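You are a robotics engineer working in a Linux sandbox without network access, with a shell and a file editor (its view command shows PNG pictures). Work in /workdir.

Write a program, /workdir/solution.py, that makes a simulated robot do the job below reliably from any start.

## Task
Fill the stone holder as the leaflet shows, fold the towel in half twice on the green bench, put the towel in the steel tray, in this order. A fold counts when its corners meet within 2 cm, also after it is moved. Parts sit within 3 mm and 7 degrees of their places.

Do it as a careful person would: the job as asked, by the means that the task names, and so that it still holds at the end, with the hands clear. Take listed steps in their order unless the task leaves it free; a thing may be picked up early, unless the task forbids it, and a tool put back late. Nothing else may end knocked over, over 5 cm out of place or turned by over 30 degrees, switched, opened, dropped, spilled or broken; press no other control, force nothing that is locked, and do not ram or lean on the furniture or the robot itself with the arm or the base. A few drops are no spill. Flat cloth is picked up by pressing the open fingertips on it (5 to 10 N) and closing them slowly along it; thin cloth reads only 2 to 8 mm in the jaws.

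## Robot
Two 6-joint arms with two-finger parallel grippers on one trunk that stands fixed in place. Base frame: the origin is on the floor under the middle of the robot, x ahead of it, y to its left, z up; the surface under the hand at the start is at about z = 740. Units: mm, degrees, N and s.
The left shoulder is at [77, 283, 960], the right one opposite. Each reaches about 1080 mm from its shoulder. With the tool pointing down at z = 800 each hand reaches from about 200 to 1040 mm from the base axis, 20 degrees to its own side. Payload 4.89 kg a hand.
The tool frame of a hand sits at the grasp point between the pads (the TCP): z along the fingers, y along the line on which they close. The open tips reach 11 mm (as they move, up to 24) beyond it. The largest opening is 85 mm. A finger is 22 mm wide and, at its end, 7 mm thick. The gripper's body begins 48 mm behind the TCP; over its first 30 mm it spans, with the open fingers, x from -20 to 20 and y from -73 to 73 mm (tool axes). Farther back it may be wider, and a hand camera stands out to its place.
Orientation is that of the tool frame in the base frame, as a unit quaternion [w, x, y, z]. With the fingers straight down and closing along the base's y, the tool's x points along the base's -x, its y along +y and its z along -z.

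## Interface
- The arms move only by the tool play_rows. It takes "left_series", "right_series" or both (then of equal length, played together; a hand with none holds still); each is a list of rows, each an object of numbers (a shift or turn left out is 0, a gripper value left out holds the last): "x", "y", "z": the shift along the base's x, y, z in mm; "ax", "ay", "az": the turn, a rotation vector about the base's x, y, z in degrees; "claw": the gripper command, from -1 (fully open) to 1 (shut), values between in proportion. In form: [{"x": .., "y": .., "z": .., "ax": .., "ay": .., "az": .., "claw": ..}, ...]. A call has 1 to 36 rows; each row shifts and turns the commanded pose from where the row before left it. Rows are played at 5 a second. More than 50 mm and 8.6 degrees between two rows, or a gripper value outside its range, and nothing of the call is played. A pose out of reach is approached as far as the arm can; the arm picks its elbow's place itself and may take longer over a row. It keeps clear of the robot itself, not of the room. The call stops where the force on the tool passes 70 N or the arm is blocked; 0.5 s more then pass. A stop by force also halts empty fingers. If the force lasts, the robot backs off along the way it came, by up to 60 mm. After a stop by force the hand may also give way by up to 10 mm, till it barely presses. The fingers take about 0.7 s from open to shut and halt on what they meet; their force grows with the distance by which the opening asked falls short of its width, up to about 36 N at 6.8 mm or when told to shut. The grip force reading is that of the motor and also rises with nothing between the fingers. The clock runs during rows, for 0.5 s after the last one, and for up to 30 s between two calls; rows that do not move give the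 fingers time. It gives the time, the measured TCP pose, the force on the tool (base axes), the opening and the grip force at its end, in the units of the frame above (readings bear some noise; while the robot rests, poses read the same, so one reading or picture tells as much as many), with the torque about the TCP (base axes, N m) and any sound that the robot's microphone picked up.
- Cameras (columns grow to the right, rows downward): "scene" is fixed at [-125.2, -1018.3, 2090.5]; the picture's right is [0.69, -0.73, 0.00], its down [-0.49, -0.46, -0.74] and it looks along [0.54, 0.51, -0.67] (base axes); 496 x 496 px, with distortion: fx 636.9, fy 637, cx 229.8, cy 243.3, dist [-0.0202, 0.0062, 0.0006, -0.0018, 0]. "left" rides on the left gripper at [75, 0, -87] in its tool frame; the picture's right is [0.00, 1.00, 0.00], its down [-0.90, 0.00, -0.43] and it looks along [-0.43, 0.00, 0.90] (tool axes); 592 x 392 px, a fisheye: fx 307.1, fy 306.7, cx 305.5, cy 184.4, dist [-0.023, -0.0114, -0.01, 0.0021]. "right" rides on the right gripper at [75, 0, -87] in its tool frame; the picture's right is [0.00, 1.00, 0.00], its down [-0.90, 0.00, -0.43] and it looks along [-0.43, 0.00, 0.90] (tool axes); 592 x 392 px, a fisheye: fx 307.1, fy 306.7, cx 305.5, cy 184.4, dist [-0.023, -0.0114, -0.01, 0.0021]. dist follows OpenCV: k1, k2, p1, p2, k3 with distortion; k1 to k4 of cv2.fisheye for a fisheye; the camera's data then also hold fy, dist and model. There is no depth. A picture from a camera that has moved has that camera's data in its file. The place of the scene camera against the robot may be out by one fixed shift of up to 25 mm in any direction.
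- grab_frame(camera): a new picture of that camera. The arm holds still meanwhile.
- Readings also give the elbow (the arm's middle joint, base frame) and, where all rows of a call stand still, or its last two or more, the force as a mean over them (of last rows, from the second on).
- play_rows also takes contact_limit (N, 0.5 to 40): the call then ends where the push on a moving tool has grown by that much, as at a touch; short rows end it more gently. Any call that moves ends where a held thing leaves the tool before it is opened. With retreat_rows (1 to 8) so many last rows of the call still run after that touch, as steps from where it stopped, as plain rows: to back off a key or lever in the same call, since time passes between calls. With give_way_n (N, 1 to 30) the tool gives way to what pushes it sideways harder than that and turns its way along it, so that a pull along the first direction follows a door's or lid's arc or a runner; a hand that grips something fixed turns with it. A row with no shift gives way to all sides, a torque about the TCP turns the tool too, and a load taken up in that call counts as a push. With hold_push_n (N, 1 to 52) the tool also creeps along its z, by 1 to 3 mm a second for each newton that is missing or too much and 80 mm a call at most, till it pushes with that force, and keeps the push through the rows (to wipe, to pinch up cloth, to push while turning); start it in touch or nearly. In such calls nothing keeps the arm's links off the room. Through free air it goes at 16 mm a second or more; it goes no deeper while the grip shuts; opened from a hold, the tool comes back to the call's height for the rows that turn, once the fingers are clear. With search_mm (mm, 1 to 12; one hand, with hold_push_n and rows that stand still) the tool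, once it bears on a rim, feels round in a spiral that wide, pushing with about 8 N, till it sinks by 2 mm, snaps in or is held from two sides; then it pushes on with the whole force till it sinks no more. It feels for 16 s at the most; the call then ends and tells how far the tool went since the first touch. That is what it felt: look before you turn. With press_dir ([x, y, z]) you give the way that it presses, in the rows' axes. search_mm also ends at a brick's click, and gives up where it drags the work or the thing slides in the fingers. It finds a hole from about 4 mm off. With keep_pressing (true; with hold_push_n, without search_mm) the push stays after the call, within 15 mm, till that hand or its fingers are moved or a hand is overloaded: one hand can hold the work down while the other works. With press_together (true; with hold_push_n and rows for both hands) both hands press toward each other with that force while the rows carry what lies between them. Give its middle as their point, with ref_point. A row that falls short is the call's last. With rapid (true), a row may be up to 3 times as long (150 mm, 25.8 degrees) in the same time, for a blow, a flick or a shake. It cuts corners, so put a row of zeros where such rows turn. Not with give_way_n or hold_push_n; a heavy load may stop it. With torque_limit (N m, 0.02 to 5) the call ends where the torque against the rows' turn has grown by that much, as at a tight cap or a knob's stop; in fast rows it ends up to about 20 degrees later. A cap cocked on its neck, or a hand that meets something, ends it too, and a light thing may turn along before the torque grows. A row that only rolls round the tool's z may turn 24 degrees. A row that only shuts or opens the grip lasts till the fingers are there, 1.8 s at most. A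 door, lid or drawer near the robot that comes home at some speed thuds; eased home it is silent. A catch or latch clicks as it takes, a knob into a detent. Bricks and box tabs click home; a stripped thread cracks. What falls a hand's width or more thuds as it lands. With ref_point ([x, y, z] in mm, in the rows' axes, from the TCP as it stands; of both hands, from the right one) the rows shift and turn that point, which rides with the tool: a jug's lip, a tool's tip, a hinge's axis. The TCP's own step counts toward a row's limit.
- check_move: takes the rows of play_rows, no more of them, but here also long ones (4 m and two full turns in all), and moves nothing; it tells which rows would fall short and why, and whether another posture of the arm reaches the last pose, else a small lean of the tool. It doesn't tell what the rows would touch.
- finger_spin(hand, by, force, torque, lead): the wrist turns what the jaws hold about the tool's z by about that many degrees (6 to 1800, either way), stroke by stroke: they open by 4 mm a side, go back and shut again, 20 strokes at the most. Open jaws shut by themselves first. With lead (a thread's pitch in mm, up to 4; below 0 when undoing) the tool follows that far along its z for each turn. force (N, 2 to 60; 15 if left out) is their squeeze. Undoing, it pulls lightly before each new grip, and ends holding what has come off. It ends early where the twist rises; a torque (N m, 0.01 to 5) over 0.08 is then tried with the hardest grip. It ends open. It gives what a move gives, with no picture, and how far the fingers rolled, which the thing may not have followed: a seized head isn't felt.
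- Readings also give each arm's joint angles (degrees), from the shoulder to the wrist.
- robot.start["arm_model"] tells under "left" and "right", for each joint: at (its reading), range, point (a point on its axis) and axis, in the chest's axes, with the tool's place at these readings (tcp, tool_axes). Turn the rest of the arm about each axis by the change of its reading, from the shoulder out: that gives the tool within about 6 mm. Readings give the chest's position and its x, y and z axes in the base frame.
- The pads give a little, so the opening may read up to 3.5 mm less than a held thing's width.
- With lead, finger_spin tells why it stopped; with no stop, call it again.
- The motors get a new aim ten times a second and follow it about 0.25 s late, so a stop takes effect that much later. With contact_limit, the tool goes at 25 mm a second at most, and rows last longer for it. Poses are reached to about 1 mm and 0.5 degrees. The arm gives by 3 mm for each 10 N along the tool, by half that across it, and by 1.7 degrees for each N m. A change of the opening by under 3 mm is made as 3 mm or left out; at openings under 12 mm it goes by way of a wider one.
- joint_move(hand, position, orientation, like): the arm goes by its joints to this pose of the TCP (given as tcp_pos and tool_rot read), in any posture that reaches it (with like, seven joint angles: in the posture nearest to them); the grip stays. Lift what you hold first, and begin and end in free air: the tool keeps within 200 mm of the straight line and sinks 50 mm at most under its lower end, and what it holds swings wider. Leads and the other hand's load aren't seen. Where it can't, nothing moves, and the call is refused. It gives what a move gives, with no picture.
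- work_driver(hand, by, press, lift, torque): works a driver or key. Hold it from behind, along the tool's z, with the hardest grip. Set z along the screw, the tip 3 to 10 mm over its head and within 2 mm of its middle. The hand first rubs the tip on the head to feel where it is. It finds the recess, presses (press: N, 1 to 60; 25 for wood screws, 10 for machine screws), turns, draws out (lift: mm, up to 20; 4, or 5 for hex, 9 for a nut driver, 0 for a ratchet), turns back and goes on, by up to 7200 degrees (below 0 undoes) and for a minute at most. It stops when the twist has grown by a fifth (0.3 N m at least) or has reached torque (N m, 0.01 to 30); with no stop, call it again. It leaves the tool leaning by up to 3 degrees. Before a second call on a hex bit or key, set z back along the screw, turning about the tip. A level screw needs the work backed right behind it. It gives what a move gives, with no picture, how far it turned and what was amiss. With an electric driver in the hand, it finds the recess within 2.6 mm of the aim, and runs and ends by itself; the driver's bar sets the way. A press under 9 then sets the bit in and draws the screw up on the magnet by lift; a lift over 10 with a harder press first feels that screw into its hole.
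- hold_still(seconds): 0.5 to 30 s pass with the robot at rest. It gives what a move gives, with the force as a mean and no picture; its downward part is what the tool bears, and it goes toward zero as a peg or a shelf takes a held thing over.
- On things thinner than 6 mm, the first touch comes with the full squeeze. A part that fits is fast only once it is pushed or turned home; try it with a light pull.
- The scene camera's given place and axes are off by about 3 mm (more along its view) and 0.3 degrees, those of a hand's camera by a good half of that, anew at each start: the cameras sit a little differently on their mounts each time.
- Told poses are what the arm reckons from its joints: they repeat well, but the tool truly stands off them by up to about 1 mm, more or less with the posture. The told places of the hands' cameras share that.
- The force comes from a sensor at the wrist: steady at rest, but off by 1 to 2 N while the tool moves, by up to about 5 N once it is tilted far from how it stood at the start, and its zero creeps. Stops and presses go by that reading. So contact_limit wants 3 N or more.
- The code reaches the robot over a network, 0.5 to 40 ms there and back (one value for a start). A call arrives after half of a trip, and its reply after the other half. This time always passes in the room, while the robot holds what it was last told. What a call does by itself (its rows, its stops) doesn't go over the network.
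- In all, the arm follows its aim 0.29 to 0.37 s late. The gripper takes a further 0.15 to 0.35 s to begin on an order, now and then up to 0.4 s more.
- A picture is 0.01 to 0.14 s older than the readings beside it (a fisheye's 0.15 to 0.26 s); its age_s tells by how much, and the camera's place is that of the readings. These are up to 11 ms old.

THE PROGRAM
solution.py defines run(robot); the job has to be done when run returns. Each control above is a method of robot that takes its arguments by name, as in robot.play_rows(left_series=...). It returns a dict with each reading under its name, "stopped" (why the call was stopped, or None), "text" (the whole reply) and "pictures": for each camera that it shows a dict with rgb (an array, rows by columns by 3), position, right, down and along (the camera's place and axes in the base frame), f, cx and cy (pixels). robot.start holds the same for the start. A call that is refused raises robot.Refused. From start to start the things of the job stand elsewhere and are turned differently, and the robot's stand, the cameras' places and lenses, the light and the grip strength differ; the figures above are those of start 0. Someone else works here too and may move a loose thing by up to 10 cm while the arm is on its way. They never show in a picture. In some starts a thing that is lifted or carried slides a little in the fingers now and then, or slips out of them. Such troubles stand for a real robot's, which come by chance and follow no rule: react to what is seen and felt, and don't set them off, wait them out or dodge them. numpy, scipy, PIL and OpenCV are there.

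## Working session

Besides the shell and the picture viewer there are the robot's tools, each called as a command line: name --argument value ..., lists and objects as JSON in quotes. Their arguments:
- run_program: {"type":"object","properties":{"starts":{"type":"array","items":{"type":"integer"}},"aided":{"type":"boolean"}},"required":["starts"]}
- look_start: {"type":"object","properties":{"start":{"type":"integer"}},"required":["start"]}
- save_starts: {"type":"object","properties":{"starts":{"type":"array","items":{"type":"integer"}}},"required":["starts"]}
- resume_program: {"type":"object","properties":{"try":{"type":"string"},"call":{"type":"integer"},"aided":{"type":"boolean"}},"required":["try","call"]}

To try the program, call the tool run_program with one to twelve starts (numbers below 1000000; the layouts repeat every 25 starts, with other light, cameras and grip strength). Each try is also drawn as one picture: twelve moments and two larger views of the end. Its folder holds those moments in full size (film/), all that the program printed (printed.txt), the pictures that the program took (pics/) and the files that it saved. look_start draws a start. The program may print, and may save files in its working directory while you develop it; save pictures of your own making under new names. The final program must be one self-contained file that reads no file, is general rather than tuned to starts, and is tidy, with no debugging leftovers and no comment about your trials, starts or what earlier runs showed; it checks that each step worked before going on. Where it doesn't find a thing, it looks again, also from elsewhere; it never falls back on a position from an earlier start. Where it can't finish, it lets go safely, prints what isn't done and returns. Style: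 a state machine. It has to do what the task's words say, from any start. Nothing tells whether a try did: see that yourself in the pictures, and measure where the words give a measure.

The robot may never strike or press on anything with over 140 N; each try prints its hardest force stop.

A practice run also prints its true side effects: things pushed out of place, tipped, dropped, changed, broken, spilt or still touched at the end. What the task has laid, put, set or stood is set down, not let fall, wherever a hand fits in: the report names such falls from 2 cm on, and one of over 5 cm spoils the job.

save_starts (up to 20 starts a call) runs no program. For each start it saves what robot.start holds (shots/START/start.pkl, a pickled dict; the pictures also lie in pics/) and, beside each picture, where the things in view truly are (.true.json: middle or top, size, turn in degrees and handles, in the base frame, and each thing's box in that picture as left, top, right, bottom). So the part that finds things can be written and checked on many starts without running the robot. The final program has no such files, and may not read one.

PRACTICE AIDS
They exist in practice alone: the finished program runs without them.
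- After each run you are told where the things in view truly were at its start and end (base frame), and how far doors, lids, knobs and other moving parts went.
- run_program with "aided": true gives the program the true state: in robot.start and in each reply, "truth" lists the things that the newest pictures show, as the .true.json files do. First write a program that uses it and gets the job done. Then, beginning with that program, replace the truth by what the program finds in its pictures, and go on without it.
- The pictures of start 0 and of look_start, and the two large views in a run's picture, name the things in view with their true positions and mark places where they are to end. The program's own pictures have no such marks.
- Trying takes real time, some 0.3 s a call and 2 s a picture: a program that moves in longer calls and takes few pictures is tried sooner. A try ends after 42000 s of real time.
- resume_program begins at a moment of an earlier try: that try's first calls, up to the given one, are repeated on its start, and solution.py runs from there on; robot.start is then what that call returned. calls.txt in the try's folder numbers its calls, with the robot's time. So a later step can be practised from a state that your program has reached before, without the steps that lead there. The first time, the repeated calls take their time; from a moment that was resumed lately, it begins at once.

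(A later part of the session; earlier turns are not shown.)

View /workdir/runs/060_start465/film.png

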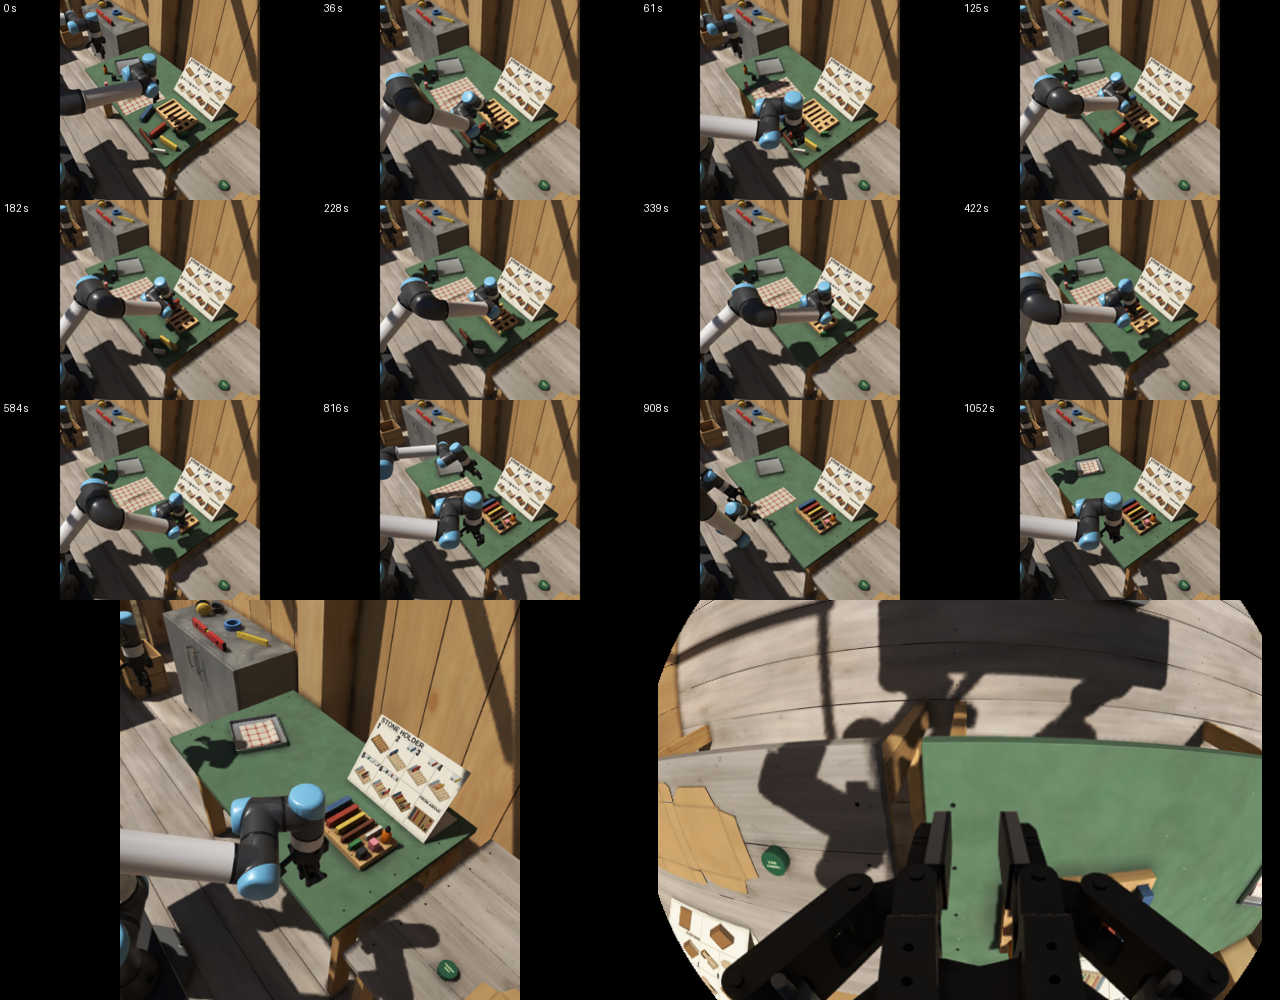

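```bash
cd /workdir && cat src/e2_parts.py
```

```text
    # ------------------------------------------------------------ filling the holder

    def next_part(self):
        self.part = next((part for part in PARTS if part not in self.seated), None)
        if self.part is None:
            return self.check_holder
        return self.plan_grasp if self.part in self.scene.poses else self.seek_part

    def seek_part(self):
        """The part is not where it was thought to be: look near there, then everywhere."""
        if not self.find_again(self.part, self.tries(self.seek_part)):
            raise Trouble(f"the {self.part.name} is not in sight")
        self.resume = self.next_part
        return self.next_part

    def find_again(self, part, attempt):
        if part in self.scene.poses:
            place = at_height(self.scene.poses[part][0], 965) + ELSEWHERE[attempt % 4]
            hand = "left" if place[1] > self.scene.holder[1] + 340 else "right"
            views = [self.look_from(hand, place + (x, y, 0)) for x, y in ((-70, -90), (-70, 90), (30, 0))]
            if self.found_seated(part, views) or self.note_part(part, views, self.scene.work_area(place, 200)):
                return True
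        views = self.overview("right", attempt) + self.overview("left", attempt)
        return self.found_seated(part, views) or self.note_part(part, views, self.scene.work_area())

    def found_seated(self, part, views):
        """Whether the pictures show the part home in its pocket; if so, it is booked as done."""
        seat = self.scene.seat(part)
        if seat_fit(part, seat, nearest_views(views, seat[0] + 25 * UP), self.scene.part_boxes(part)) > 4:
            return False
        self.scene.poses[part] = seat
        self.seated += [part] * (part not in self.seated)
        return True

    def plan_grasp(self):
        """Take the part straight to its pocket if that can be done, else to a better place on the bench."""
        self.resume = self.seek_part
        self.grasp, self.target = self.scene.pocket_grasp(self.part, self.scene.poses[self.part]), None
        if self.grasp is None:
            self.grasp, self.target = self.scene.detour(self.part)
        log("plan", self.grasp and (self.grasp.hand, self.grasp.opening, self.grasp.face), self.target and (self.target[0], self.target[1][2]))  #DBG
        return self.approach if self.grasp else self.make_room

    def make_room(self):
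        """The fingers do not fit round the part: set the nearest neighbour that can be taken aside."""
        scene, hemmed_in = self.scene, self.part
        gaps = {other: beside(scene.poses[hemmed_in][0], upright_box(other, pose))
                for other, pose in scene.poses.items() if other not in (hemmed_in, *self.seated)}
        for other in sorted((other for other in gaps if gaps[other] < 100), key=gaps.get):
            for grasp in itertools.islice(scene.grasps("right", other, scene.poses[other], False), 20):
                target = scene.place_aside(other, grasp, hemmed_in)
                if target:
                    self.part, self.grasp, self.target = other, grasp, target
                    return self.approach
        raise Trouble(f"there is no room to take the {hemmed_in.name}")

    def approach(self):
        """Stop short of the part, and see that it and its neighbours still stand where they stood."""
        part, grasp, scene = self.part, self.grasp, self.scene
        position, axes = tool_at(scene.poses[part], grasp.hold)
        self.fly(grasp.hand, (position + STAND_OFF * grasp.way_out(scene.poses[part]), axes), grasp.opening)
        self.views = [self.arms.look(grasp.hand)]
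        self.confirm_part()
        for other in set(scene.poses) - {part, *self.seated}:
            if self.visits["moved", part, other] == 0 and has_gone(other, scene, self.views[0]):
                self.visits["moved", part, other] += 1
                self.find_again(other, 0)
                return self.next_part
        return self.grip

    def confirm_part(self):
        """Refine the part's pose in the latest pictures; the last one alone must show that it has not been moved."""
        part, before, others = self.part, self.scene.poses[self.part], self.scene.part_boxes(self.part)
        spread = RESTING if np.abs(before[1][2]).max() > 0.998 else (3, 3, 3, 3, 3, 3)
        pose, rating = Sighting(part, self.views, others).fit(before, spread)
        last, _ = Sighting(part, self.views[-1:], others).fit(pose, LENGTHWISE, upright_box(part, pose)[1])
        log("confirm", rating, pose[0] - before[0], turn_between(before[1], pose[1]), "last", last[0] - pose[0], true_error(self, pose))  #DBG
        if rating < LIKELY or np.linalg.norm(pose[0] - before[0]) > 12 or np.linalg.norm(last[0] - pose[0]) > 8:
            raise Trouble(f"the {part.name} is not where it was")
        self.scene.poses[part] = settled(part, pose)

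    def grip(self):
        """Go astride the part, look once more and close the jaws."""
        arms, part, grasp, hand = self.arms, self.part, self.grasp, self.grasp.hand
        position, axes = tool_at(self.scene.poses[part], grasp.hold)
        if arms.move(hand, (position, axes), contact_limit=6):
            raise Trouble(f"the fingers met something beside the {part.name}")
        self.views.append(arms.look(hand))
        self.confirm_part()
        arms.jaws([hand], 0)
        arms.rest()
        self.grasp = grasp.closed_on(self.scene.poses[part], arms.pose(hand))
        log("grip", arms.opening(hand), self.grasp.hold[0] - grasp.hold[0])  #DBG
        other_way = abs(arms.opening(hand) - part.length) < abs(arms.opening(hand) - part.width)
        if grasp.width in (part.length, part.width) and other_way != (grasp.width == part.length) and not part.round:
            self.scene.poses[part] = self.scene.poses[part][0], self.scene.poses[part][1] @ turn(90 * UP)
            self.let_go()
            return self.next_part
        if not self.has_hold():
            raise Trouble(f"the jaws did not close on the {part.name}'s sides")
        self.holding = True
        return self.carry

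    def has_hold(self):
        return -3.5 < self.arms.opening(self.grasp.hand) - self.grasp.width < 2

    def carry(self):
        """Take the part low and gently over the bench to above its pocket or its new place."""
        arms, part, hand = self.arms, self.part, self.grasp.hand
        goal = self.target or self.scene.seat(part, self.grasp, POCKET_DEPTH)
        way = self.scene.low_way(part, self.grasp, arms.aim[hand], tool_at(goal, self.grasp.hold))
        stopped = arms.move(hand, *way, step=20, contact_limit=15)
        self.scene.poses[part] = part_at(arms.pose(hand), self.grasp.hold)
        if stopped or not self.has_hold():
            raise Trouble(f"the {part.name} slipped or met something")
        slid = self.measure_hold()
        if self.target:
            return self.set_down
        return self.put_aside if slid > 8 else self.insert

    def measure_hold(self):
        """See whether the part has slid between the fingers, allow for that and return how far."""
        view = self.arms.look(self.grasp.hand)
        sighting, (middle, axes) = Sighting(self.part, [view]), part_at(view.tool, self.grasp.hold)
        pose, rating = sighting.fit((middle, axes), SLID_DOWN)
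        drop = middle[2] - pose[0][2]
        slide = -drop * UP * (rating > LIKELY and drop > 2.5)
        log("hold", rating, drop, true_error(self, (middle, axes)))  #DBG
        if rating < LIKELY or drop > 8:
            pads = square_to(UP, view.tool[1][:, 1])
            pose, rating = sighting.fit((middle - 8 * UP, axes), SLID_ANYHOW, pads, view.tool[0])
            if rating > LIKELY and np.linalg.norm(pose[0] - middle) > 10:
                slide = pose[0] - middle
            log("slid", rating, pose[0] - middle)  #DBG
        self.grasp = replace(self.grasp, hold=held_as((middle + slide, axes), view.tool))
        return np.linalg.norm(slide)

    def lower(self, pose, by, limit=5):
        """From where the part is in this pose, feel down for up to so far; return how far it went."""
        hand = self.grasp.hand
        position, axes = tool_at(pose, self.grasp.hold)
        self.arms.move(hand, (position - by * UP, axes), step=2, contact_limit=limit)
        return position[2] - self.arms.pose(hand)[0][2]

    def set_down(self):
        if self.lower(self.target, 20) > 19 or not self.has_hold():
            raise Trouble(f"the {self.part.name} did not come to stand")
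        self.scene.poses[self.part] = self.target
        self.let_go()
        return self.next_part

    def put_aside(self):
        """Leave the held part on a free place of the bench, to take it anew."""
        self.measure_hold()
        self.scene.poses[self.part] = part_at(self.arms.pose(self.grasp.hand), self.grasp.hold)
        self.target = self.scene.place_aside(self.part, self.grasp)
        if self.target is None:
            raise Trouble(f"there is no room to leave the {self.part.name}")
        return self.carry

    def let_go(self):
        """Open the jaws no wider than they came, and leave the way they came."""
        arms, grasp = self.arms, self.grasp
        self.holding, self.grasp = False, None
        if grasp:
            way = grasp.way_out(part_at(arms.aim[grasp.hand], grasp.hold))
            arms.jaws([grasp.hand], grasp.opening)
            arms.move(grasp.hand, arms.shifted(grasp.hand, STAND_OFF * way), step=25)

    def insert(self):
        """Lower the part into its pocket until it stands on the pocket's floor."""
        arms, part, hand = self.arms, self.part, self.grasp.hand
        position, axes = self.scene.seat(part, self.grasp, POCKET_DEPTH)
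        on_rim = position + self.drift * heading(self.scene.holder[2] + 90), axes
        if part.length > 60:
            on_rim = self.lead_in(on_rim)
        else:
            arms.settle(hand, *tool_at((on_rim[0] + 7 * UP, axes), self.grasp.hold))
        depth = self.lower(on_rim, POCKET_DEPTH + 5, limit=7)
        if depth < POCKET_DEPTH - 7 and part.length <= 60:
            arms.play({hand: [arms.row()] * 4}, hold_push_n=10, search_mm=3, press_dir=[0, 0, -1])
            depth = tool_at(on_rim, self.grasp.hold)[0][2] - arms.pose(hand)[0][2]
            log("searched", arms.reading["text"][-200:])  #DBG
        log("insert", depth, arms.reading[hand + "_moment"])  #DBG
        if depth < POCKET_DEPTH - 7 or not self.has_hold():
            raise Trouble(f"the {part.name} did not go into its pocket")
        self.grasp = replace(self.grasp, opening=part.width + 9)
        self.scene.poses[part] = self.scene.seat(part)
        self.let_go()
        return self.check_seat

    def lead_in(self, on_rim):
        """Dip a long part's near end into the pocket, draw it to the pocket's end and level it there.

        Returns the pose on the rim over the place where it now hangs.
        """
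        arms, part, hand, hold = self.arms, self.part, self.grasp.hand, self.grasp.hold
        frame = turn(self.scene.holder[2] * UP)
        heel = on_rim[0] - frame @ [part.length / 2, 0, part.height / 2]
        dip = 16 / part.length
        slope = math.degrees(math.asin(dip))

        def tool(*heel_at, pitch=slope):
            tipped = turn(-pitch * frame[:, 1])
            return tool_at((heel + frame @ heel_at + tipped @ (on_rim[0] - heel), tipped @ on_rim[1]), hold)

        arms.move(hand, tool(4, 0, 14))
        for aside in np.roll(POCKET_TRIES, -self.tries(self.insert)):
            arms.move(hand, tool(4, aside, 6))
            arms.settle(hand, *tool(4, aside, 6))
            if not arms.move(hand, tool(4, aside, -6), step=1.5, contact_limit=3):
                break
        else:
            raise Trouble(f"the {part.name} met the pocket's rim")
        for _ in range(2):                      # a touch that comes early may have been the pocket's side
            if not arms.move(hand, tool(-5, aside, -6), step=0.4, contact_limit=3):
                raise Trouble(f"the {part.name} did not find the pocket's end")
            inset = 1.45 - 6 * dip + (arms.pose(hand)[0] - tool(0, aside, -6)[0]) @ frame[:, 0]
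            if inset < 1.4:
                break
        self.drift += 0.6 * aside
        log("lead", inset, aside, self.drift)  #DBG
        arms.move(hand, *[tool(inset, aside, -6, pitch=pitch) for pitch in np.linspace(slope, 0, 6)], contact_limit=8)
        return on_rim[0] + frame @ [inset, aside, 0], on_rim[1]

    def check_seat(self):
        return self.next_part if self.found_seated(self.part, [self.arms.look("right")]) else self.seek_part

    def check_holder(self):
        """See all the parts in their pockets before going on."""
        attempt = self.tries(self.check_holder)
        place = at_height(self.scene.holder, 930) + ELSEWHERE[attempt % 4]
        views = [self.look_from("right", place + (-40, y, 0), tilt=8) for y in (-110, 0, 110)]
        self.seated = []
        if all([self.found_seated(part, views) for part in PARTS]):
            return self.see_towel
        self.resume = self.next_part
        self.part = next(part for part in PARTS if part not in self.seated)
        return self.seek_part
```

```bash
cd /workdir && cat src/e1_job.py && wc -l src/*.py
```

```text
# ---------------------------------------------------------------- the job

OTHER = {"left": "right", "right": "left"}
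PARKED = {hand: (np.array([540.0, 560.0 * side, 1030.0]), down(180)) for hand, side in SIDE.items()}
OVERVIEW = {"right": ((640, -180), (640, -440), (830, -440), (830, -180)),
            "left": ((800, 80), (640, 80), (640, 300), (830, 300), (830, 520), (640, 520))}
HOLDER_VIEWS = {                                # the fingertips' place from the holder, camera side, tilt
    "right": (((-14, 0, 907), 180, 15), ((-43, 30, 878), 100, 25), ((-43, 0, 846), 180, 5),
              ((-43, -30, 878), 260, 25), ((-66, 0, 840), 180, 35)),
    "left": (((-110, 190, 905), 180, 15), ((-60, 180, 878), 120, 25), ((-130, 110, 878), 150, 25)),
}
ELSEWHERE = np.array([[0, 0, 0], [-35, 40, 25], [25, -45, -30], [-50, -30, -20]], float)
PATIENCE = 8                                    # how often a state may be entered for one thing


class Job:
    """The state machine. A state is a method that returns the next state; Trouble leads to recover.

    find_holder -> find_things -> next_part
    next_part -> seek_part -> next_part
    next_part -> plan_grasp -> (make_room ->) approach -> grip -> carry
    carry -> insert -> check_seat -> next_part
    carry -> set_down -> next_part
    next_part -> check_holder -> see_towel
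    see_towel -> first_fold | turn_strip | line_up -> see_towel
    see_towel -> grip_end -> second_fold -> (unfold ->) see_towel
    line_up -> draw_in -> check_tray -> finish
    """

    def __init__(self, robot):
        self.arms, self.scene = Arms(robot), Scene()
        self.setbacks = (Trouble, robot.Refused, np.linalg.LinAlgError)
        self.visits = Counter()
        self.seated = []
        self.part = self.grasp = self.target = None
        self.holding = False
        self.drift = 0.0                        # how far to the left the pockets have proved to lie
        self.folds = self.folds_seen = 0        # the folds that were made, and those that pictures bore out
        self.misses = 0                         # how often in a row the towel was not recognised
        self.corners = None                     # of the towel, while it lies as it was last seen
        self.views = []                         # the pictures on which the work in hand rests
        self.strip = None                       # the doubled towel, while its end is held
        self.on_cloth = []                      # the hands that touch or hold the towel
        self.resume = self.find_holder

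    def run(self):
        state = self.resume
        while state:
            self.visits[state, self.part] += 1
            stuck = self.visits[state, self.part] > PATIENCE and state not in (self.next_part, self.see_towel)
            if stuck or self.misses > 2:
                state = self.give_up
            TAG[0] = f"{state.__name__} {self.part and self.part.colour}"; log("STATE", TAG[0])  #DBG
            try:
                state = state()
            except self.setbacks as setback:
                print(f"{state.__name__}: {setback}")
                log("SETBACK", setback)  #DBG
                state = None if state == self.give_up else self.recover

    def tries(self, state):
        """How often the state was entered before, for the thing at hand."""
        return self.visits[state, self.part] - 1

    def recover(self):
        """Get the hands free and clear, then take the work up again where it can be judged anew."""
        if self.holding and self.has_hold():
            return self.put_aside
        if self.strip:
            return self.unfold
        self.let_go()
        self.lay_cloth_down()
        return self.resume

    def give_up(self):
        """Tell what is not done, put down what is held and get the hands clear."""
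        missing = [f"the {part.name} into the holder" for part in PARTS if part not in self.seated]
        missing += ["the towel's first fold", "the towel's second fold"][self.folds_seen:] + ["the towel into the tray"]
        print("Not done:", ", ".join(missing))
        if self.holding and self.has_hold():
            self.arms.move(self.grasp.hand, self.arms.shifted(self.grasp.hand, -200 * UP), contact_limit=5)
        self.let_go()
        self.lay_cloth_down()
        self.park(*SIDE)

    # ------------------------------------------------------------ looking round

    def fly(self, hand, pose, opening=None):
        """Bring a hand to a pose, over everything, with the other hand out of the way."""
        self.park(OTHER[hand])
        self.arms.fly(hand, pose, self.scene.cruise(), opening)

    def park(self, *hands):
        for hand in hands:
            if np.linalg.norm(self.arms.aim[hand][0] - PARKED[hand][0]) > 5:
                self.arms.fly(hand, PARKED[hand], self.scene.cruise())

    def look_from(self, hand, tips, camera=180, tilt=0):
        self.fly(hand, within_reach(hand, np.array(tips, float), down(camera, tilt)), opening=85)
        return self.arms.look(hand)

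    def overview(self, hand, attempt):
        return [self.look_from(hand, at_height(xy, 1005) + ELSEWHERE[attempt % 4], tilt=6 * (xy[0] > 700))
                for xy in OVERVIEW[hand]]

    def find_holder(self):
        """Find the holder, and learn on its sharp rims how each hand's camera sits."""
        attempt = self.tries(self.find_holder)
        self.views = self.overview("right", attempt)
        holder = match_holder(self.views, (700, -650), (1150, 100))
        if holder is None:
            raise Trouble("the stone holder is not in sight")
        for hand, known_to in (("right", (5, 5, 2)), ("left", (0.5, 0.5, 0.1))):
            origin = at_height(holder, 0) + ELSEWHERE[attempt % 4] * [0.4, 0.4, 0]
            close = [self.look_from(hand, origin + tips, *aim) for tips, *aim in HOLDER_VIEWS[hand]]
            measured, self.arms.mount[hand], rating = measure_holder(close, holder, known_to)
            if rating < LIKELY:
                raise Trouble(f"the {hand} camera does not show the holder's rims well enough")
            holder = measured if hand == "right" else holder
        for view in self.views:
            view.remount(self.arms.mount["right"])
        self.scene.holder = holder
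        self.resume = self.find_things
        return self.find_things

    def find_things(self):
        """Find the bench's edges, the towel, the tray and the parts."""
        attempt, scene = self.tries(self.find_things), self.scene
        views = (self.overview("right", attempt) if attempt else self.views) + self.overview("left", attempt)
        scene.front, *scene.sides = find_bench(views, scene.holder[:2] - (420, 370), scene.holder[:2] + (100, 1050))
        plan = Plan((scene.front, scene.holder[1]), (scene.front + 560, scene.sides[1]))
        scene.towel = find_patch(plan, bare_bench(views, plan.xy), TOWEL_SIZES[0], range(-16, 17, 2))
        scene.tray = find_tray(views, plan)
        log("things", scene.front, scene.sides, scene.towel, scene.tray)  #DBG
        if scene.towel is None or scene.tray is None:
            raise Trouble("the towel or the tray is not in sight")
        for part in PARTS:
            if not self.found_seated(part, views):
                self.note_part(part, views, scene.work_area())
        self.resume = self.next_part
        return self.next_part

    def note_part(self, part, views, plan):
        """Search the pictures for a part and enter it in the scene; tell whether it is there."""
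        self.scene.poses.pop(part, None)
        pose = search_part(part, views, plan, self.scene.part_boxes())
        log("noted", part.colour, pose and (pose[0], pose[1][2], bearing(pose[1][:, 0])))  #DBG
        if pose is not None:
            self.scene.poses[part] = pose
        return pose is not None
   175 src/a_base.py
   144 src/b1_view.py
   274 src/b2_fit.py
   241 src/b3_parts.py
   118 src/c_arms.py
   281 src/d1_scene.py
   103 src/d2_towel.py
   150 src/e1_job.py
   239 src/e2_parts.py
   268 src/e3_towel.py
     2 src/z_run.py
  1995 total
```

```bash
cd /workdir && cat src/b3_parts.py && cat src/d1_scene.py
```

```text
# ---------------------------------------------------------------- the parts

RESTING = (4, 4, 0.3, 0.2, 0.2, 4)              # how well a pose is known: shifts, then turns
LENGTHWISE = (25, 4, 0.3, 0.2, 0.2, 4)
ANYHOW = (6, 6, 10, 14, 14, 6)
SLID_DOWN = (0.3, 0.3, 8, 0.2, 0.2, 0.2)
SLID_ANYHOW = (7, 0.3, 8, 0.2, 3, 0.2)
SURE, LIKELY = 0.7, 0.45                        # ratings of a fit


class Solid:
    """A convex body of one colour, its edges cut into pieces. Each piece knows its two faces' normals."""

    def __init__(self, colour, corners, bare_below=np.inf):
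        self.colour, self.corners = colour, corners
        hull, pieces = ConvexHull(corners), []
        for face, (triangle, neighbours) in enumerate(zip(hull.simplices, hull.neighbors)):
            for k, other in enumerate(neighbours):
                left, right = hull.equations[[face, other], :3]
                start, end = corners[np.delete(triangle, k)]
                if other > face and left @ right < 0.9999:
                    if np.cross(left, right) @ (end - start) < 0:
                        left, right = right, left
                    count = max(1, round(np.linalg.norm(end - start) / 6))
                    step = (end - start) / count
                    pieces += [(start + (n + 0.5) * step, step, left, right) for n in range(count)]
        self.middles, self.steps, self.left, self.right = np.moveaxis(np.array(pieces), 1, 0)
        self.bare = self.middles[:, 2] < bare_below

    def facing(self, camera):
        """Whether the faces left and right of each piece are turned to the camera (in own axes)."""
        return [camera @ normals.T > (self.middles * normals).sum(1) for normals in (self.left, self.right)]

    def edges(self, camera):
        """The outline and the creases that the camera sees."""
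        left, right = self.facing(camera)
        shown = (left != right) | (left & ((self.left * self.right).sum(1) < 0.2))
        ways = self.steps / np.linalg.norm(self.steps, axis=1, keepdims=True)
        return np.stack([self.middles, ways], 1)[shown & self.bare]

    def sums(self, view, running, middles, axes):
        """For many poses: an image's sum over the outline's inside (from its running sums), and its area."""
        left, right = self.facing(np.einsum("ni,nij->nj", view.place - middles, axes))
        points = middles[:, None] + self.middles @ axes.transpose(0, 2, 1)
        pixels = view.project(points)
        rise = (view.project(points + 0.1 * self.steps @ axes.transpose(0, 2, 1)) - pixels)[..., 1] * 10
        weights = rise * (right.astype(float) - left)
        pixels = np.clip(pixels, 0, [running.shape[1] - 1, running.shape[0] - 1])
        return (view.sample(running, pixels) * weights[..., None]).sum(1).T


@cache
def solids(part):
    """A part's bodies about its middle, in its own axes: length, width and height."""
    if not part.round:
        half = part.size / 2 - 0.4              # the rounded edges make it look smaller
        return (Solid(part.colour, box_corners(-half, half)),)

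    def turned(*profile):
        return np.vstack([circle(diameter, top - depth, 20)[:, 0] for depth, diameter in profile])

    top = part.height / 2
    return (Solid(part.colour, turned((part.height, part.width), (38, part.width), (24.5, 19)), top - 25),
            Solid("black", turned((24.5, 19), (12, 19), (0, 6)), top - 1))


def corners_of(part, pose):
    return pose[0] + np.vstack([solid.corners for solid in solids(part)]) @ pose[1].T


def standing_height(part, axes):
    return np.abs(axes[2]) @ part.size


def resting(part, xy, axes, floor=BENCH):
    """The pose in which the part, turned so, touches the floor."""
    return at_height(xy, floor + standing_height(part, axes) / 2), axes


def upward(axes):
    """Which of a part's own directions points most nearly up."""
    most = np.abs(axes[2]).argmax()
    return np.eye(3)[most] * np.sign(axes[2, most])


def settled(part, pose):
    """A pose in which the part very nearly rests on the bench is taken for the one in which it does."""
    up = pose[1] @ upward(pose[1])
    level = resting(part, pose[0], turn(np.degrees(np.cross(up, UP))) @ pose[1])
    return level if up[2] > math.cos(math.radians(6)) and abs(level[0][2] - pose[0][2]) < 4 else pose


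def evidence_of(part, colour, view):
    """The view's evidence of a colour, less the patches too wide to be the part (floor, towel, tray)."""
    evidence = view.evidence(colour)
    if colour not in ("black", "white"):
        return evidence
    radius = 0.6 * np.hypot(*np.sort(part.size)[:2]) * view.focal[0] / max(view.place[2] - BENCH - 70, 50)
    patches = cv2.morphologyEx(((evidence > 0) | ~view.free).astype(np.uint8), cv2.MORPH_CLOSE, np.ones((7, 7)))
    cores = cv2.distanceTransform(patches, cv2.DIST_L2, 5) > radius
    wide = cv2.distanceTransform((~cores).astype(np.uint8), cv2.DIST_L2, 5) < radius + 3
    return np.where(wide, np.minimum(evidence, 0), evidence)


class Sighting:
    """Judges and fits the poses of one part in a few pictures."""

    def __init__(self, part, views, others=()):
        self.part, self.views, self.others = part, views, others
        self.running = [{solid.colour: np.dstack([evidence_of(part, solid.colour, view), view.free])
                         .cumsum(1, dtype=np.float32) for solid in solids(part)} for view in views]
        self.random = np.random.default_rng(0)

    def colour_sums(self, middles, axes):
        """For many poses: the evidence within the outlines and the pixels there, over all pictures."""
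        return sum(solid.sums(view, running[solid.colour], middles, axes)
                   for view, running in zip(self.views, self.running) for solid in solids(self.part))

    def by_colour(self, pose, spread, frame, pivot):
        """Narrow down the pose whose outlines hold the most of the part's colour."""
        mean, spread = np.zeros(6), np.array(spread, float)
        for _ in range(7):
            steps = mean + spread * self.random.standard_normal((120, 6))
            score = self.colour_sums(*stepped(pose, steps, frame, pivot))[0]
            best = steps[np.argsort(-score)[:15]]
            mean, spread = best.mean(0), 0.4 * spread + 0.6 * best.std(0)
        return stepped(pose, mean, frame, pivot)

    def by_edges(self, pose, spread, frame, pivot):
        """The pose that fits the edges best, and how far they bear it out."""
        shown = {}
        for view in self.views:
            edges = np.vstack([solid.edges((view.place - pose[0]) @ pose[1]) for solid in solids(self.part)])
            shown[view] = edges[~hidden(view.place, placed(edges, *pose)[:, 0], self.others)]

        def model(view, steps):
            return placed(shown[view], *stepped(pose, steps, frame, pivot))

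        views = [view for view in self.views if len(shown[view]) > 4]
        if not views:
            return pose, 0.0
        steps, misses = fit_edges(views, model, np.zeros(6), spread, (5, 3, 2))
        return stepped(pose, steps, frame, pivot), agreement(misses)

    def coloured(self, pose):
        """The share of the outlines that has the part's colour; None if too little is in sight."""
        evidence, area = self.colour_sums(pose[0][None], pose[1][None])[:, 0]
        opaque = 0.55 if self.part.round else 1.0
        return (1 + evidence / area) / 2 / opaque if area > 200 else None

    def fit(self, pose, spread, frame=np.eye(3), pivot=None):
        """Refine a pose, known to about spread along and about the frame's axes; also rates it (0 to 1)."""
        pivot = pose[0] if pivot is None else pivot
        fits = []
        for start in (pose, self.by_colour(pose, spread, frame, pivot)):
            found, borne_out = self.by_edges(start, spread, frame, pivot)
            fits.append((found, borne_out * np.clip(((self.coloured(found) or 0) - 0.25) / 0.45, 0, 1)))
        return max(fits, key=lambda fit: fit[1])

    def search(self, xy, rest, floor, spread):
        """The best fit of many places and turns about a spot, for one way of resting."""
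        count, reach = 900, 8 + self.part.size.max() / 7
        axes = turn(self.random.uniform(0, 360, (count, 1)) * UP) @ rest
        middles = resting(self.part, xy, rest, floor)[0] + self.random.normal(0, reach, (count, 3)) * [1, 1, 0]
        best = self.colour_sums(middles, axes)[0].argmax()
        middle, axes = self.by_colour((middles[best], axes[best]), (6, 6, 0.1, 0.1, 0.1, 8), np.eye(3), middles[best])
        footprint = np.abs(rest[:2]) @ self.part.size
        stubby = footprint.max() < 1.5 * footprint.min() and not self.part.round    # its outline hides its turn
        fits = [self.fit((middle, turn(twist * UP) @ axes), spread) for twist in range(0, 180, 45 if stubby else 180)]
        return max(fits, key=lambda fit: fit[1])


def colour_spots(part, views, plan, count=4):
    """Where the part's colour gathers on the bench, best first."""
    total, seen = 0.0, 0
    for view in views:
        evidence = np.maximum(evidence_of(part, part.colour, view), -0.3)
        for z in (BENCH + 8, BENCH + 20, BENCH + 36):
            values, in_sight = drape(view, evidence, plan.xy, z)
            total, seen = total + values * in_sight, seen + in_sight
    layer = ((total - 0.3 * np.maximum(6 - seen, 0)) / np.maximum(seen, 6)).astype(np.float32)
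    size = math.sqrt(part.length * part.width) / 4 / plan.CELL
    peaks = cv2.GaussianBlur(layer, (0, 0), size) - 0.8 * cv2.GaussianBlur(layer, (0, 0), 3 * size)
    for _ in range(count):
        xy = plan.xy[np.unravel_index(peaks.argmax(), peaks.shape)]
        peaks[np.linalg.norm(plan.xy - xy, axis=2) < 30 + part.length / 3] = -np.inf
        yield xy


def nearest_views(views, point, count=4):
    showing = [view for view in views if view.shows(point)]
    return sorted(showing, key=lambda view: np.linalg.norm(view.place - point))[:count]


def search_part(part, views, plan, others):
    """The part's pose, upright if it is, else lying or leaning anyhow; None if it is not seen."""
    spots = [(xy, nearest_views(views, at_height(xy, BENCH + 25))) for xy in colour_spots(part, views, plan)]
    spots = [(xy, Sighting(part, some, others)) for xy, some in spots if len(some) > 1]
    rests = [np.eye(3), turn([90, 0, 0])] + [turn([0, 90, 0])] * (not part.round)
    best = None, LIKELY
    for spread, ways, floors, count, trust in ((RESTING, rests[:1], [BENCH], 4, 1.0),
                                               (RESTING, rests[1:], [BENCH], 4, 0.9),
                                               (ANYHOW, rests, [BENCH, HOLDER_TOP], 2, 0.8)):
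        for xy, sighting in spots[:count]:
            fits = [sighting.search(xy, rest, floor, spread) for rest in ways for floor in floors]
            pose, rating = max(fits, key=lambda fit: fit[1])
            if trust * rating > best[1]:
                best = settled(part, pose), trust * rating
            log("search", part.colour, xy, [fit[1] for fit in fits])  #DBG
            if best[1] > SURE:
                return best[0]
    return best[0]


def seat_fit(part, seat, views, others):
    """How far what stands out of the pocket is from where it belongs; infinite if it is not the part."""
    if not views:
        return np.inf
    stub = replace(part, height=part.height - POCKET_DEPTH)
    due = resting(stub, *seat, HOLDER_TOP)
    spread = (0.3, 0.3, 0.3, 0.2, 0.1, 0.1) if len(views) == 1 else (0.7, 0.7, 3, 0.5, 2, 0.3)
    pose, rating = Sighting(stub, views, others).fit(due, spread)
    off = np.linalg.norm(corners_of(stub, pose) - corners_of(stub, due), axis=1).mean()
    log("seat", part.colour, rating, off, pose[0] - due[0])  #DBG
    return off if rating > 0.5 else np.inf


def stepped(pose, steps, frame, pivot):
    """A pose after a shift along and a turn about the frame's axes; steps may hold many."""
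    rotation = turn(steps[..., 3:] @ frame.T)
    return pivot + rotation @ (pose[0] - pivot) + steps[..., :3] @ frame.T, rotation @ pose[1]


def hidden(camera, points, boxes):
    """Which points lie behind one of the boxes (middle, axes, half sizes) or in it."""
    behind = np.zeros(len(points), bool)
    for middle, axes, half in boxes:
        start, rays = (camera - middle) @ axes, (points - camera) @ axes + 1e-9
        ends = np.sort([(-half - start) / rays, (half - start) / rays], axis=0)
        behind |= ends[0].max(1) < np.minimum(ends[1].min(1), 0.99)
    return behind
# ---------------------------------------------------------------- room for hands and parts

def hand_balls(opening):
    """Balls (x, y, z, radius) in the tool's axes that fill the hand, its camera and the wrist."""
    gap, tip = opening / 2, tip_reach(opening)
    balls = [(75, 0, -87, 24), (48, 0, -95, 18), (0, 0, -95, 40), (0, 0, -140, 42), (0, 0, -190, 45),
             (0, 0, -242, 62)] + [(0, y, -68, 21) for y in (-20, 0, 20)]
    for s in (-1, 1):
        balls += [(x, s * (gap + 3.5), tip - z, 3.5) for x in (-8.5, 0, 8.5) for z in (2.5, 12, 22)]
        balls += [(0, s * (gap + 7), tip - 31, 8), (0, s * (gap + 12), tip - 50, 15), (0, s * (36 + gap / 2), -62, 19)]
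    return np.array(balls, float)


def held_as(pose, tool):
    """A part's pose in the tool's axes."""
    return (pose[0] - tool[0]) @ tool[1], tool[1].T @ pose[1]


def part_at(tool, hold):
    return tool[0] + tool[1] @ hold[0], tool[1] @ hold[1]


def tool_at(pose, hold):
    axes = pose[1] @ hold[1].T
    return pose[0] - axes @ hold[0], axes


def upright_box(part, pose):
    """The upright box (middle, axes, half sizes) round a part."""
    level = pose[1][:2] * part.size
    axes = turn(bearing(level[:, np.linalg.norm(level, axis=0).argmax()]) * UP)
    return pose[0], axes, np.abs(axes.T @ pose[1]) @ part.size / 2


def slab(place, size, top, offset=(0, 0)):
    """A box that stands on the bench at a place (x, y, turn)."""
    axes = turn(place[2] * UP)
    return (at_height(place, (BENCH + top) / 2) + axes @ [*offset, 0], axes,
            np.array([*size, top - BENCH]) / 2)


def beside(points, box):
    """How far points lie outside an upright box, seen from above."""
    middle, axes, half = box
    return np.linalg.norm(np.maximum(np.abs((points - middle) @ axes[:, :2]) - half[:2], 0), axis=-1)


def lift_needed(balls, positions, axes, boxes, aside, above):
    """For many poses: how much higher the balls must be to clear the bench and the boxes."""
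    points = np.reshape(positions, (-1, 1, 3)) + balls[:, :3] @ np.reshape(axes, (-1, 3, 3)).transpose(0, 2, 1)
    floor = np.tile(BENCH + balls[:, 3], (len(points), 1))
    for box in boxes:
        top, gap = box[0][2] + box[2][2], beside(points, box) - aside
        height = np.sqrt(np.maximum(balls[:, 3] ** 2 - np.maximum(gap, 0) ** 2, 0))
        floor = np.where(gap < balls[:, 3], np.maximum(floor, top + height), floor)
    return (floor + above - points[..., 2]).max(1)


@dataclass
class Grasp:
    hand: str
    hold: tuple                                 # the part's pose in the tool's axes
    width: float
    opening: float
    face: np.ndarray                            # the normal, in the part's axes, of the face that the hand comes from

    def way_out(self, pose):
        """The direction in which the open hand comes and goes."""
        way = pose[1] @ self.face + 0.4 * UP
        return way / np.linalg.norm(way)

    def can_stand(self, up):
        """Whether the part can be left with this own direction upward."""
        return abs(up @ self.hold[1][1]) < 0.1 and up @ -self.hold[1][2] > 0.33

    def raisings(self, part):
        """The part's own directions that this grasp can turn upward: to stand it upright, or on its end."""
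        ups = [UP] if part.round else [UP, -UP, heading(0), heading(180)]
        return [up for up in ups if self.can_stand(up)]

    def closed_on(self, pose, tool):
        """The grasp as it has come out: the jaws centre the part and lay it along their pads."""
        position, axes = held_as(pose, tool)
        squared = turn(np.degrees(np.cross(axes @ self.hold[1][1], [0, 1, 0]))) @ axes
        return replace(self, hold=(position * [1, 0, 1], squared))


def ways_to_grasp(hand, part, pose, for_pocket):
    """Grasps across the part, each with how awkward it is. Those for the pocket come from above, across its width."""
    size, frames = part.size, [np.eye(3)]
    if part.round:
        axis = pose[1][:, 2]
        closings = [heading(90 + a) for a in (0, 30, -30, 60, -60, 90)] if axis[2] > 0.9 else [np.cross(UP, axis)]
        frames = [pose[1].T @ square_to(axis, closing) for closing in closings]
    faces = [(2, 1)] if for_pocket else itertools.permutations(range(3), 2)
    for frame, (outward, across), sign, flip in itertools.product(frames, faces, (1, -1), (1, -1)):
        face, closing = sign * frame[:, outward], flip * frame[:, across]
        from_below = pose[1][2] @ face < -0.3 or part.round and face[2] < -0.3
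        if size[across] > 76 or abs(pose[1][2] @ closing) > 0.7 or from_below:
            continue
        ahead = np.cross(closing, face)
        shifts = (0, 20, -20) if size[3 - outward - across] > 70 else (0,)
        for tilt, gap, shift in itertools.product((15, 25) if for_pocket else (15, 25, 35, 0), (8, 4), shifts):
            axes = np.column_stack([ahead, closing, face]) @ down(180, tilt)
            if outward == 2:
                deepest = 52 if part.round else min(part.height - 27, 30)
            else:
                deepest = min(size[outward] - 3 - 11 * math.sin(math.radians(tilt)) - 4 * (size[outward] > 23), 30)
            wrist = pose[1] @ axes
            awkward = (abs(wrap(bearing(wrist[:, 1]) - 90)) / 60 + 3 * (1 + wrist[2, 2]) + abs(shift) / 5
                       + (8 - gap) / 2 + abs(tilt - 15) / 15)
            for depth in [deepest] + [less for less in (16, 11) if less < deepest - 2 and not for_pocket]:
                tips = face * (size[outward] / 2 - depth) + ahead * (shift + depth * math.tan(math.radians(tilt)) / 3)
                hold = held_as((np.zeros(3), np.eye(3)), (tips - tip_reach(size[across]) * axes[:, 2], axes))
                grasp = Grasp(hand, hold, size[across], min(size[across] + 2 * gap, 85), face)
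                yield awkward + 8 * (1 - depth / deepest), grasp


class Scene:
    """Where everything is, and the grasps and ways that this leaves."""

    def __init__(self):
        self.holder = self.towel = self.tray = self.front = self.sides = None
        self.poses = {}

    def seat(self, part, grasp=None, lift=0.0):
        """The part's pose in its pocket or so far above that; with a grasp, the way round that suits the hand."""
        axes = turn(self.holder[2] * UP)
        xy = self.holder[:2] + axes[:2, :2] @ part.pocket
        if grasp:
            axes = axes @ square_to(grasp.face, grasp.hold[1][1]).T
        return resting(part, xy, axes, HOLDER_TOP - POCKET_DEPTH + lift)

    def work_area(self, around=(0, 0), reach=np.inf):
        """The plan of the bench before the leaflet, or of its part round a point."""
        return Plan(np.maximum((self.front - 10, self.sides[0] - 10), np.subtract(around[:2], reach)),
                    np.minimum((self.holder[0] + 100, self.sides[1] + 10), np.add(around[:2], reach)))

    def part_boxes(self, but=None):
        return [upright_box(part, pose) for part, pose in self.poses.items() if part != but]

    def boxes(self, but=None):
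        boxes = self.part_boxes(but) + [slab(self.holder, HOLDER_SIZE, HOLDER_TOP),
                                        slab(self.holder, (60, 480), BENCH + 60, (135, 30)),
                                        slab(self.holder, (200, 480), BENCH + 280, (265, 30))]
        if self.towel is not None:
            boxes.append(slab(self.towel, TOWEL_SIZES[0], BENCH + 4))
        if self.tray is not None:
            boxes += [slab(self.tray + [0, 0, angle], (6, TRAY_SIDE), TRAY_RIM, (TRAY_SIDE / 2 - 3, 0))
                      for angle in (0, 90, 180, 270)] + [slab(self.tray, (TRAY_SIDE, TRAY_SIDE), BENCH + 4)]
        return boxes

    def cruise(self):
        return max([CRUISE] + [middle[2] + half[2] + 55 for middle, _, half in self.part_boxes()])

    def on_bench(self, points):
        """How far points lie inside the bench's front and side edges."""
        x, y = points[..., 0], points[..., 1]
        return np.minimum(x - self.front, np.minimum(y - self.sides[0], self.sides[1] - y))

    def has_room(self, grasp, pose, boxes):
        """Whether the open hand can come to the part in this pose and leave again."""
        position, axes = tool_at(pose, grasp.hold)
        way = position + np.array([0, 25, 50, 90])[:, None] * grasp.way_out(pose)
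        aloft = at_height(way[-1], max(CRUISE, pose[0][2] + 130))
        return (-axes[2, 2] > math.cos(math.radians(71)) and position[1] * SIDE[grasp.hand] > -330
                and all(room_to_spare(grasp.hand, place, axes) > 18 for place in (position, way[-1], aloft))
                and lift_needed(hand_balls(grasp.opening), way, [axes] * len(way), boxes, 1.5, 1).max() <= 0)

    def grasps(self, hand, part, pose, for_pocket):
        """The grasps that there is room for, the handiest first."""
        boxes = self.boxes(part)
        ranked = sorted(ways_to_grasp(hand, part, pose, for_pocket), key=lambda pair: pair[0])
        return (grasp for _, grasp in ranked if self.has_room(grasp, pose, boxes))

    def pocket_grasp(self, part, pose):
        return next(self.grasps("right", part, pose, True), None)

    def free_spots(self, part):
        """Bare places before the holder, those with room and near the part first."""
        steps = itertools.product(np.arange(55, 215, 25), np.arange(-210, 240, 25))
        spots = np.array([[self.front + x, self.holder[1] + y, BENCH] for x, y in steps])
        room = np.min([self.on_bench(spots)] + [beside(spots, box) for box in self.boxes(part)], axis=0)
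        order = np.argsort(0.08 * np.linalg.norm(spots - self.poses[part][0], axis=1) - np.minimum(room, 60))
        return spots[order[room[order] > 22]]

    def set_downs(self, part, grasp, spot, up):
        """The poses at a spot, with this own direction upward, in which the hand can leave the part."""
        boxes, closing = self.boxes(part), grasp.hold[1][1]
        for angle in sorted(range(-120, 121, 15), key=abs):
            axes = turn(angle * UP) @ square_to(up, closing).T
            pose = resting(part, spot, axes)
            rims = np.pad(solids(part)[0].middles, ((0, 0), (0, 1)))
            if (self.on_bench(corners_of(part, pose)).min() > 20 and self.has_room(grasp, pose, boxes)
                    and lift_needed(rims, *pose, boxes, 10, -1)[0] <= 0):
                yield pose

    def detour(self, part):
        """A grasp and a pose on the bench from which the part can go to its pocket, or can be raised for that."""
        pose, spots = self.poses[part], self.free_spots(part)[:40]
        grasps = [grasp for hand in ("right", "left")
                  for grasp in itertools.islice(self.grasps(hand, part, pose, False), 40)]
        for upright, spot, grasp in itertools.product((True, False), spots, grasps):
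            for up in grasp.raisings(part):
                for target in self.set_downs(part, grasp, spot, up) if bool(up[2]) == upright else ():
                    if self.pocket_grasp(part, target):
                        return grasp, target
        for spot, grasp in itertools.product(spots, grasps):
            up = grasp.face if part.round else upward(pose[1])
            if grasp.can_stand(up) and np.linalg.norm(spot[:2] - pose[0][:2]) > 50:
                for target in self.set_downs(part, grasp, spot, up):
                    if any(later.raisings(part) for later in self.grasps("right", part, target, False)):
                        return grasp, target
        return None, None

    def place_aside(self, part, grasp, shun=None):
        """The nearest pose on the bench, well away from a part to shun, in which this part can be left as it is."""
        for spot in self.free_spots(part):
            if shun is None or beside(spot, upright_box(shun, self.poses[shun])) > 80:
                for target in self.set_downs(part, grasp, spot, upward(self.poses[part][1])):
                    return target
        return None

    def low_way(self, part, grasp, start, end):
        """The tool's poses that carry the part from start to above end, low and round what is in the way."""
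        rims = np.vstack([solid.middles for solid in solids(part)])[::2] @ grasp.hold[1].T + grasp.hold[0]
        balls = np.vstack([hand_balls(grasp.width), np.pad(rims, ((0, 0), (0, 1)))])
        boxes, ways = self.boxes(part) + [slab(self.towel, TOWEL_SIZES[0], BENCH + TOWEL_RIDGES)], []
        middle, right_of_holder = (start[0] + end[0]) / 2, self.holder[1] - HOLDER_SIZE[1] / 2 - 38
        swing = 4 * np.linalg.norm(turn_between(start[1], turning(grasp.hand, start, end, [0.25])[0]))
        routes = [[middle + [x, y, 0]] for x in (0, -50, 50, -110, 110) for y in (0, -50, 50, -110, 110)]
        routes += [[end[0] - short] for short in ([130, 0, 0], [0, 70, 0], [90, 80, 0])]
        routes += [[np.array([x, right_of_holder, end[0][2]]) for x in (self.holder[0] - 128, end[0][0] - 15)]]
        for route in routes:
            shares = np.linspace(0, 1, 2 + int(max(np.linalg.norm(route[0] - start[0]) / 18, swing / 6)))
            positions = np.vstack([start[0] + np.outer(shares, route[0] - start[0])]
                                  + [np.linspace(a, b, 2 + int(np.linalg.norm(b - a) / 18))[1:]
                                     for a, b in zip(route, route[1:] + [end[0]])])
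            axes = np.vstack([turning(grasp.hand, start, end, shares), [end[1]] * (len(positions) - len(shares))])
            lift = lift_needed(balls, positions, axes, boxes, 9, 14)
            positions[:, 2] = maximum_filter1d(positions[:, 2] + lift, 3)
            height = positions[:, 2] - min(start[0][2], end[0][2])
            risk = 2 * np.maximum(height - 45, 0) + 3 * np.maximum(45 - self.on_bench(positions), 0)
            ways.append((np.sum(15 + height + risk), list(zip(positions, axes))))
        for _, way in sorted(ways, key=lambda pair: pair[0]):
            if all(room_to_spare(grasp.hand, *pose) > 5 for pose in way):
                return way
        raise Trouble(f"there is no way to carry the {part.name}")

    def from_tray(self, points):
        """How far points lie outside the tray."""
        return np.linalg.norm(np.maximum(np.abs(in_axes_of(self.tray, points)) - TRAY_SIDE / 2, 0), axis=-1)

    def askew(self, course):
        """The angle between a course and the nearest of the tray's diagonals."""
        return wrap(course - self.tray[2] - 45, 90)

    def run_up(self):
        """The best place for the folded towel before it is drawn into the tray, closed corner first."""
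        options = []
        for course in range(10, 130, 2):
            places = (np.r_[self.tray[:2] - distance * heading(course)[:2], course - CLOSED_CORNER]
                      for distance in itertools.count(250, 4))
            place = next(place for place in places if self.from_tray(patch_corners(place, TOWEL_SIZES[2])[3]) > 36)
            corners = patch_corners(place, TOWEL_SIZES[2])
            reach = min(room_to_spare("left", at_height(xy, BENCH + 130), down(180)) for xy in (place, corners[3]))
            room = min(self.on_bench(corners).min() + 8, reach - 15,
                       corners[:, 1].min() - self.holder[1] - HOLDER_SIZE[1] / 2 - 20)
            options.append((abs(self.askew(course)) + 3 * max(-room, 0), course, place))
        return min(options, key=lambda option: option[0])[2]


def has_gone(part, scene, view):
    """Whether the picture should show the part plainly, and does not."""
    pose = scene.poses[part]
    near = np.linalg.norm(pose[0] - view.place) < 330 and view.shows(pose[0])
    if not near or hidden(view.place, corners_of(part, pose), scene.part_boxes(part)).mean() > 0.3:
        return False
    share = Sighting(part, [view]).coloured(pose)
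    log("neighbour", part.colour, share)  #DBG
    return share is not None and share < 0.35
```

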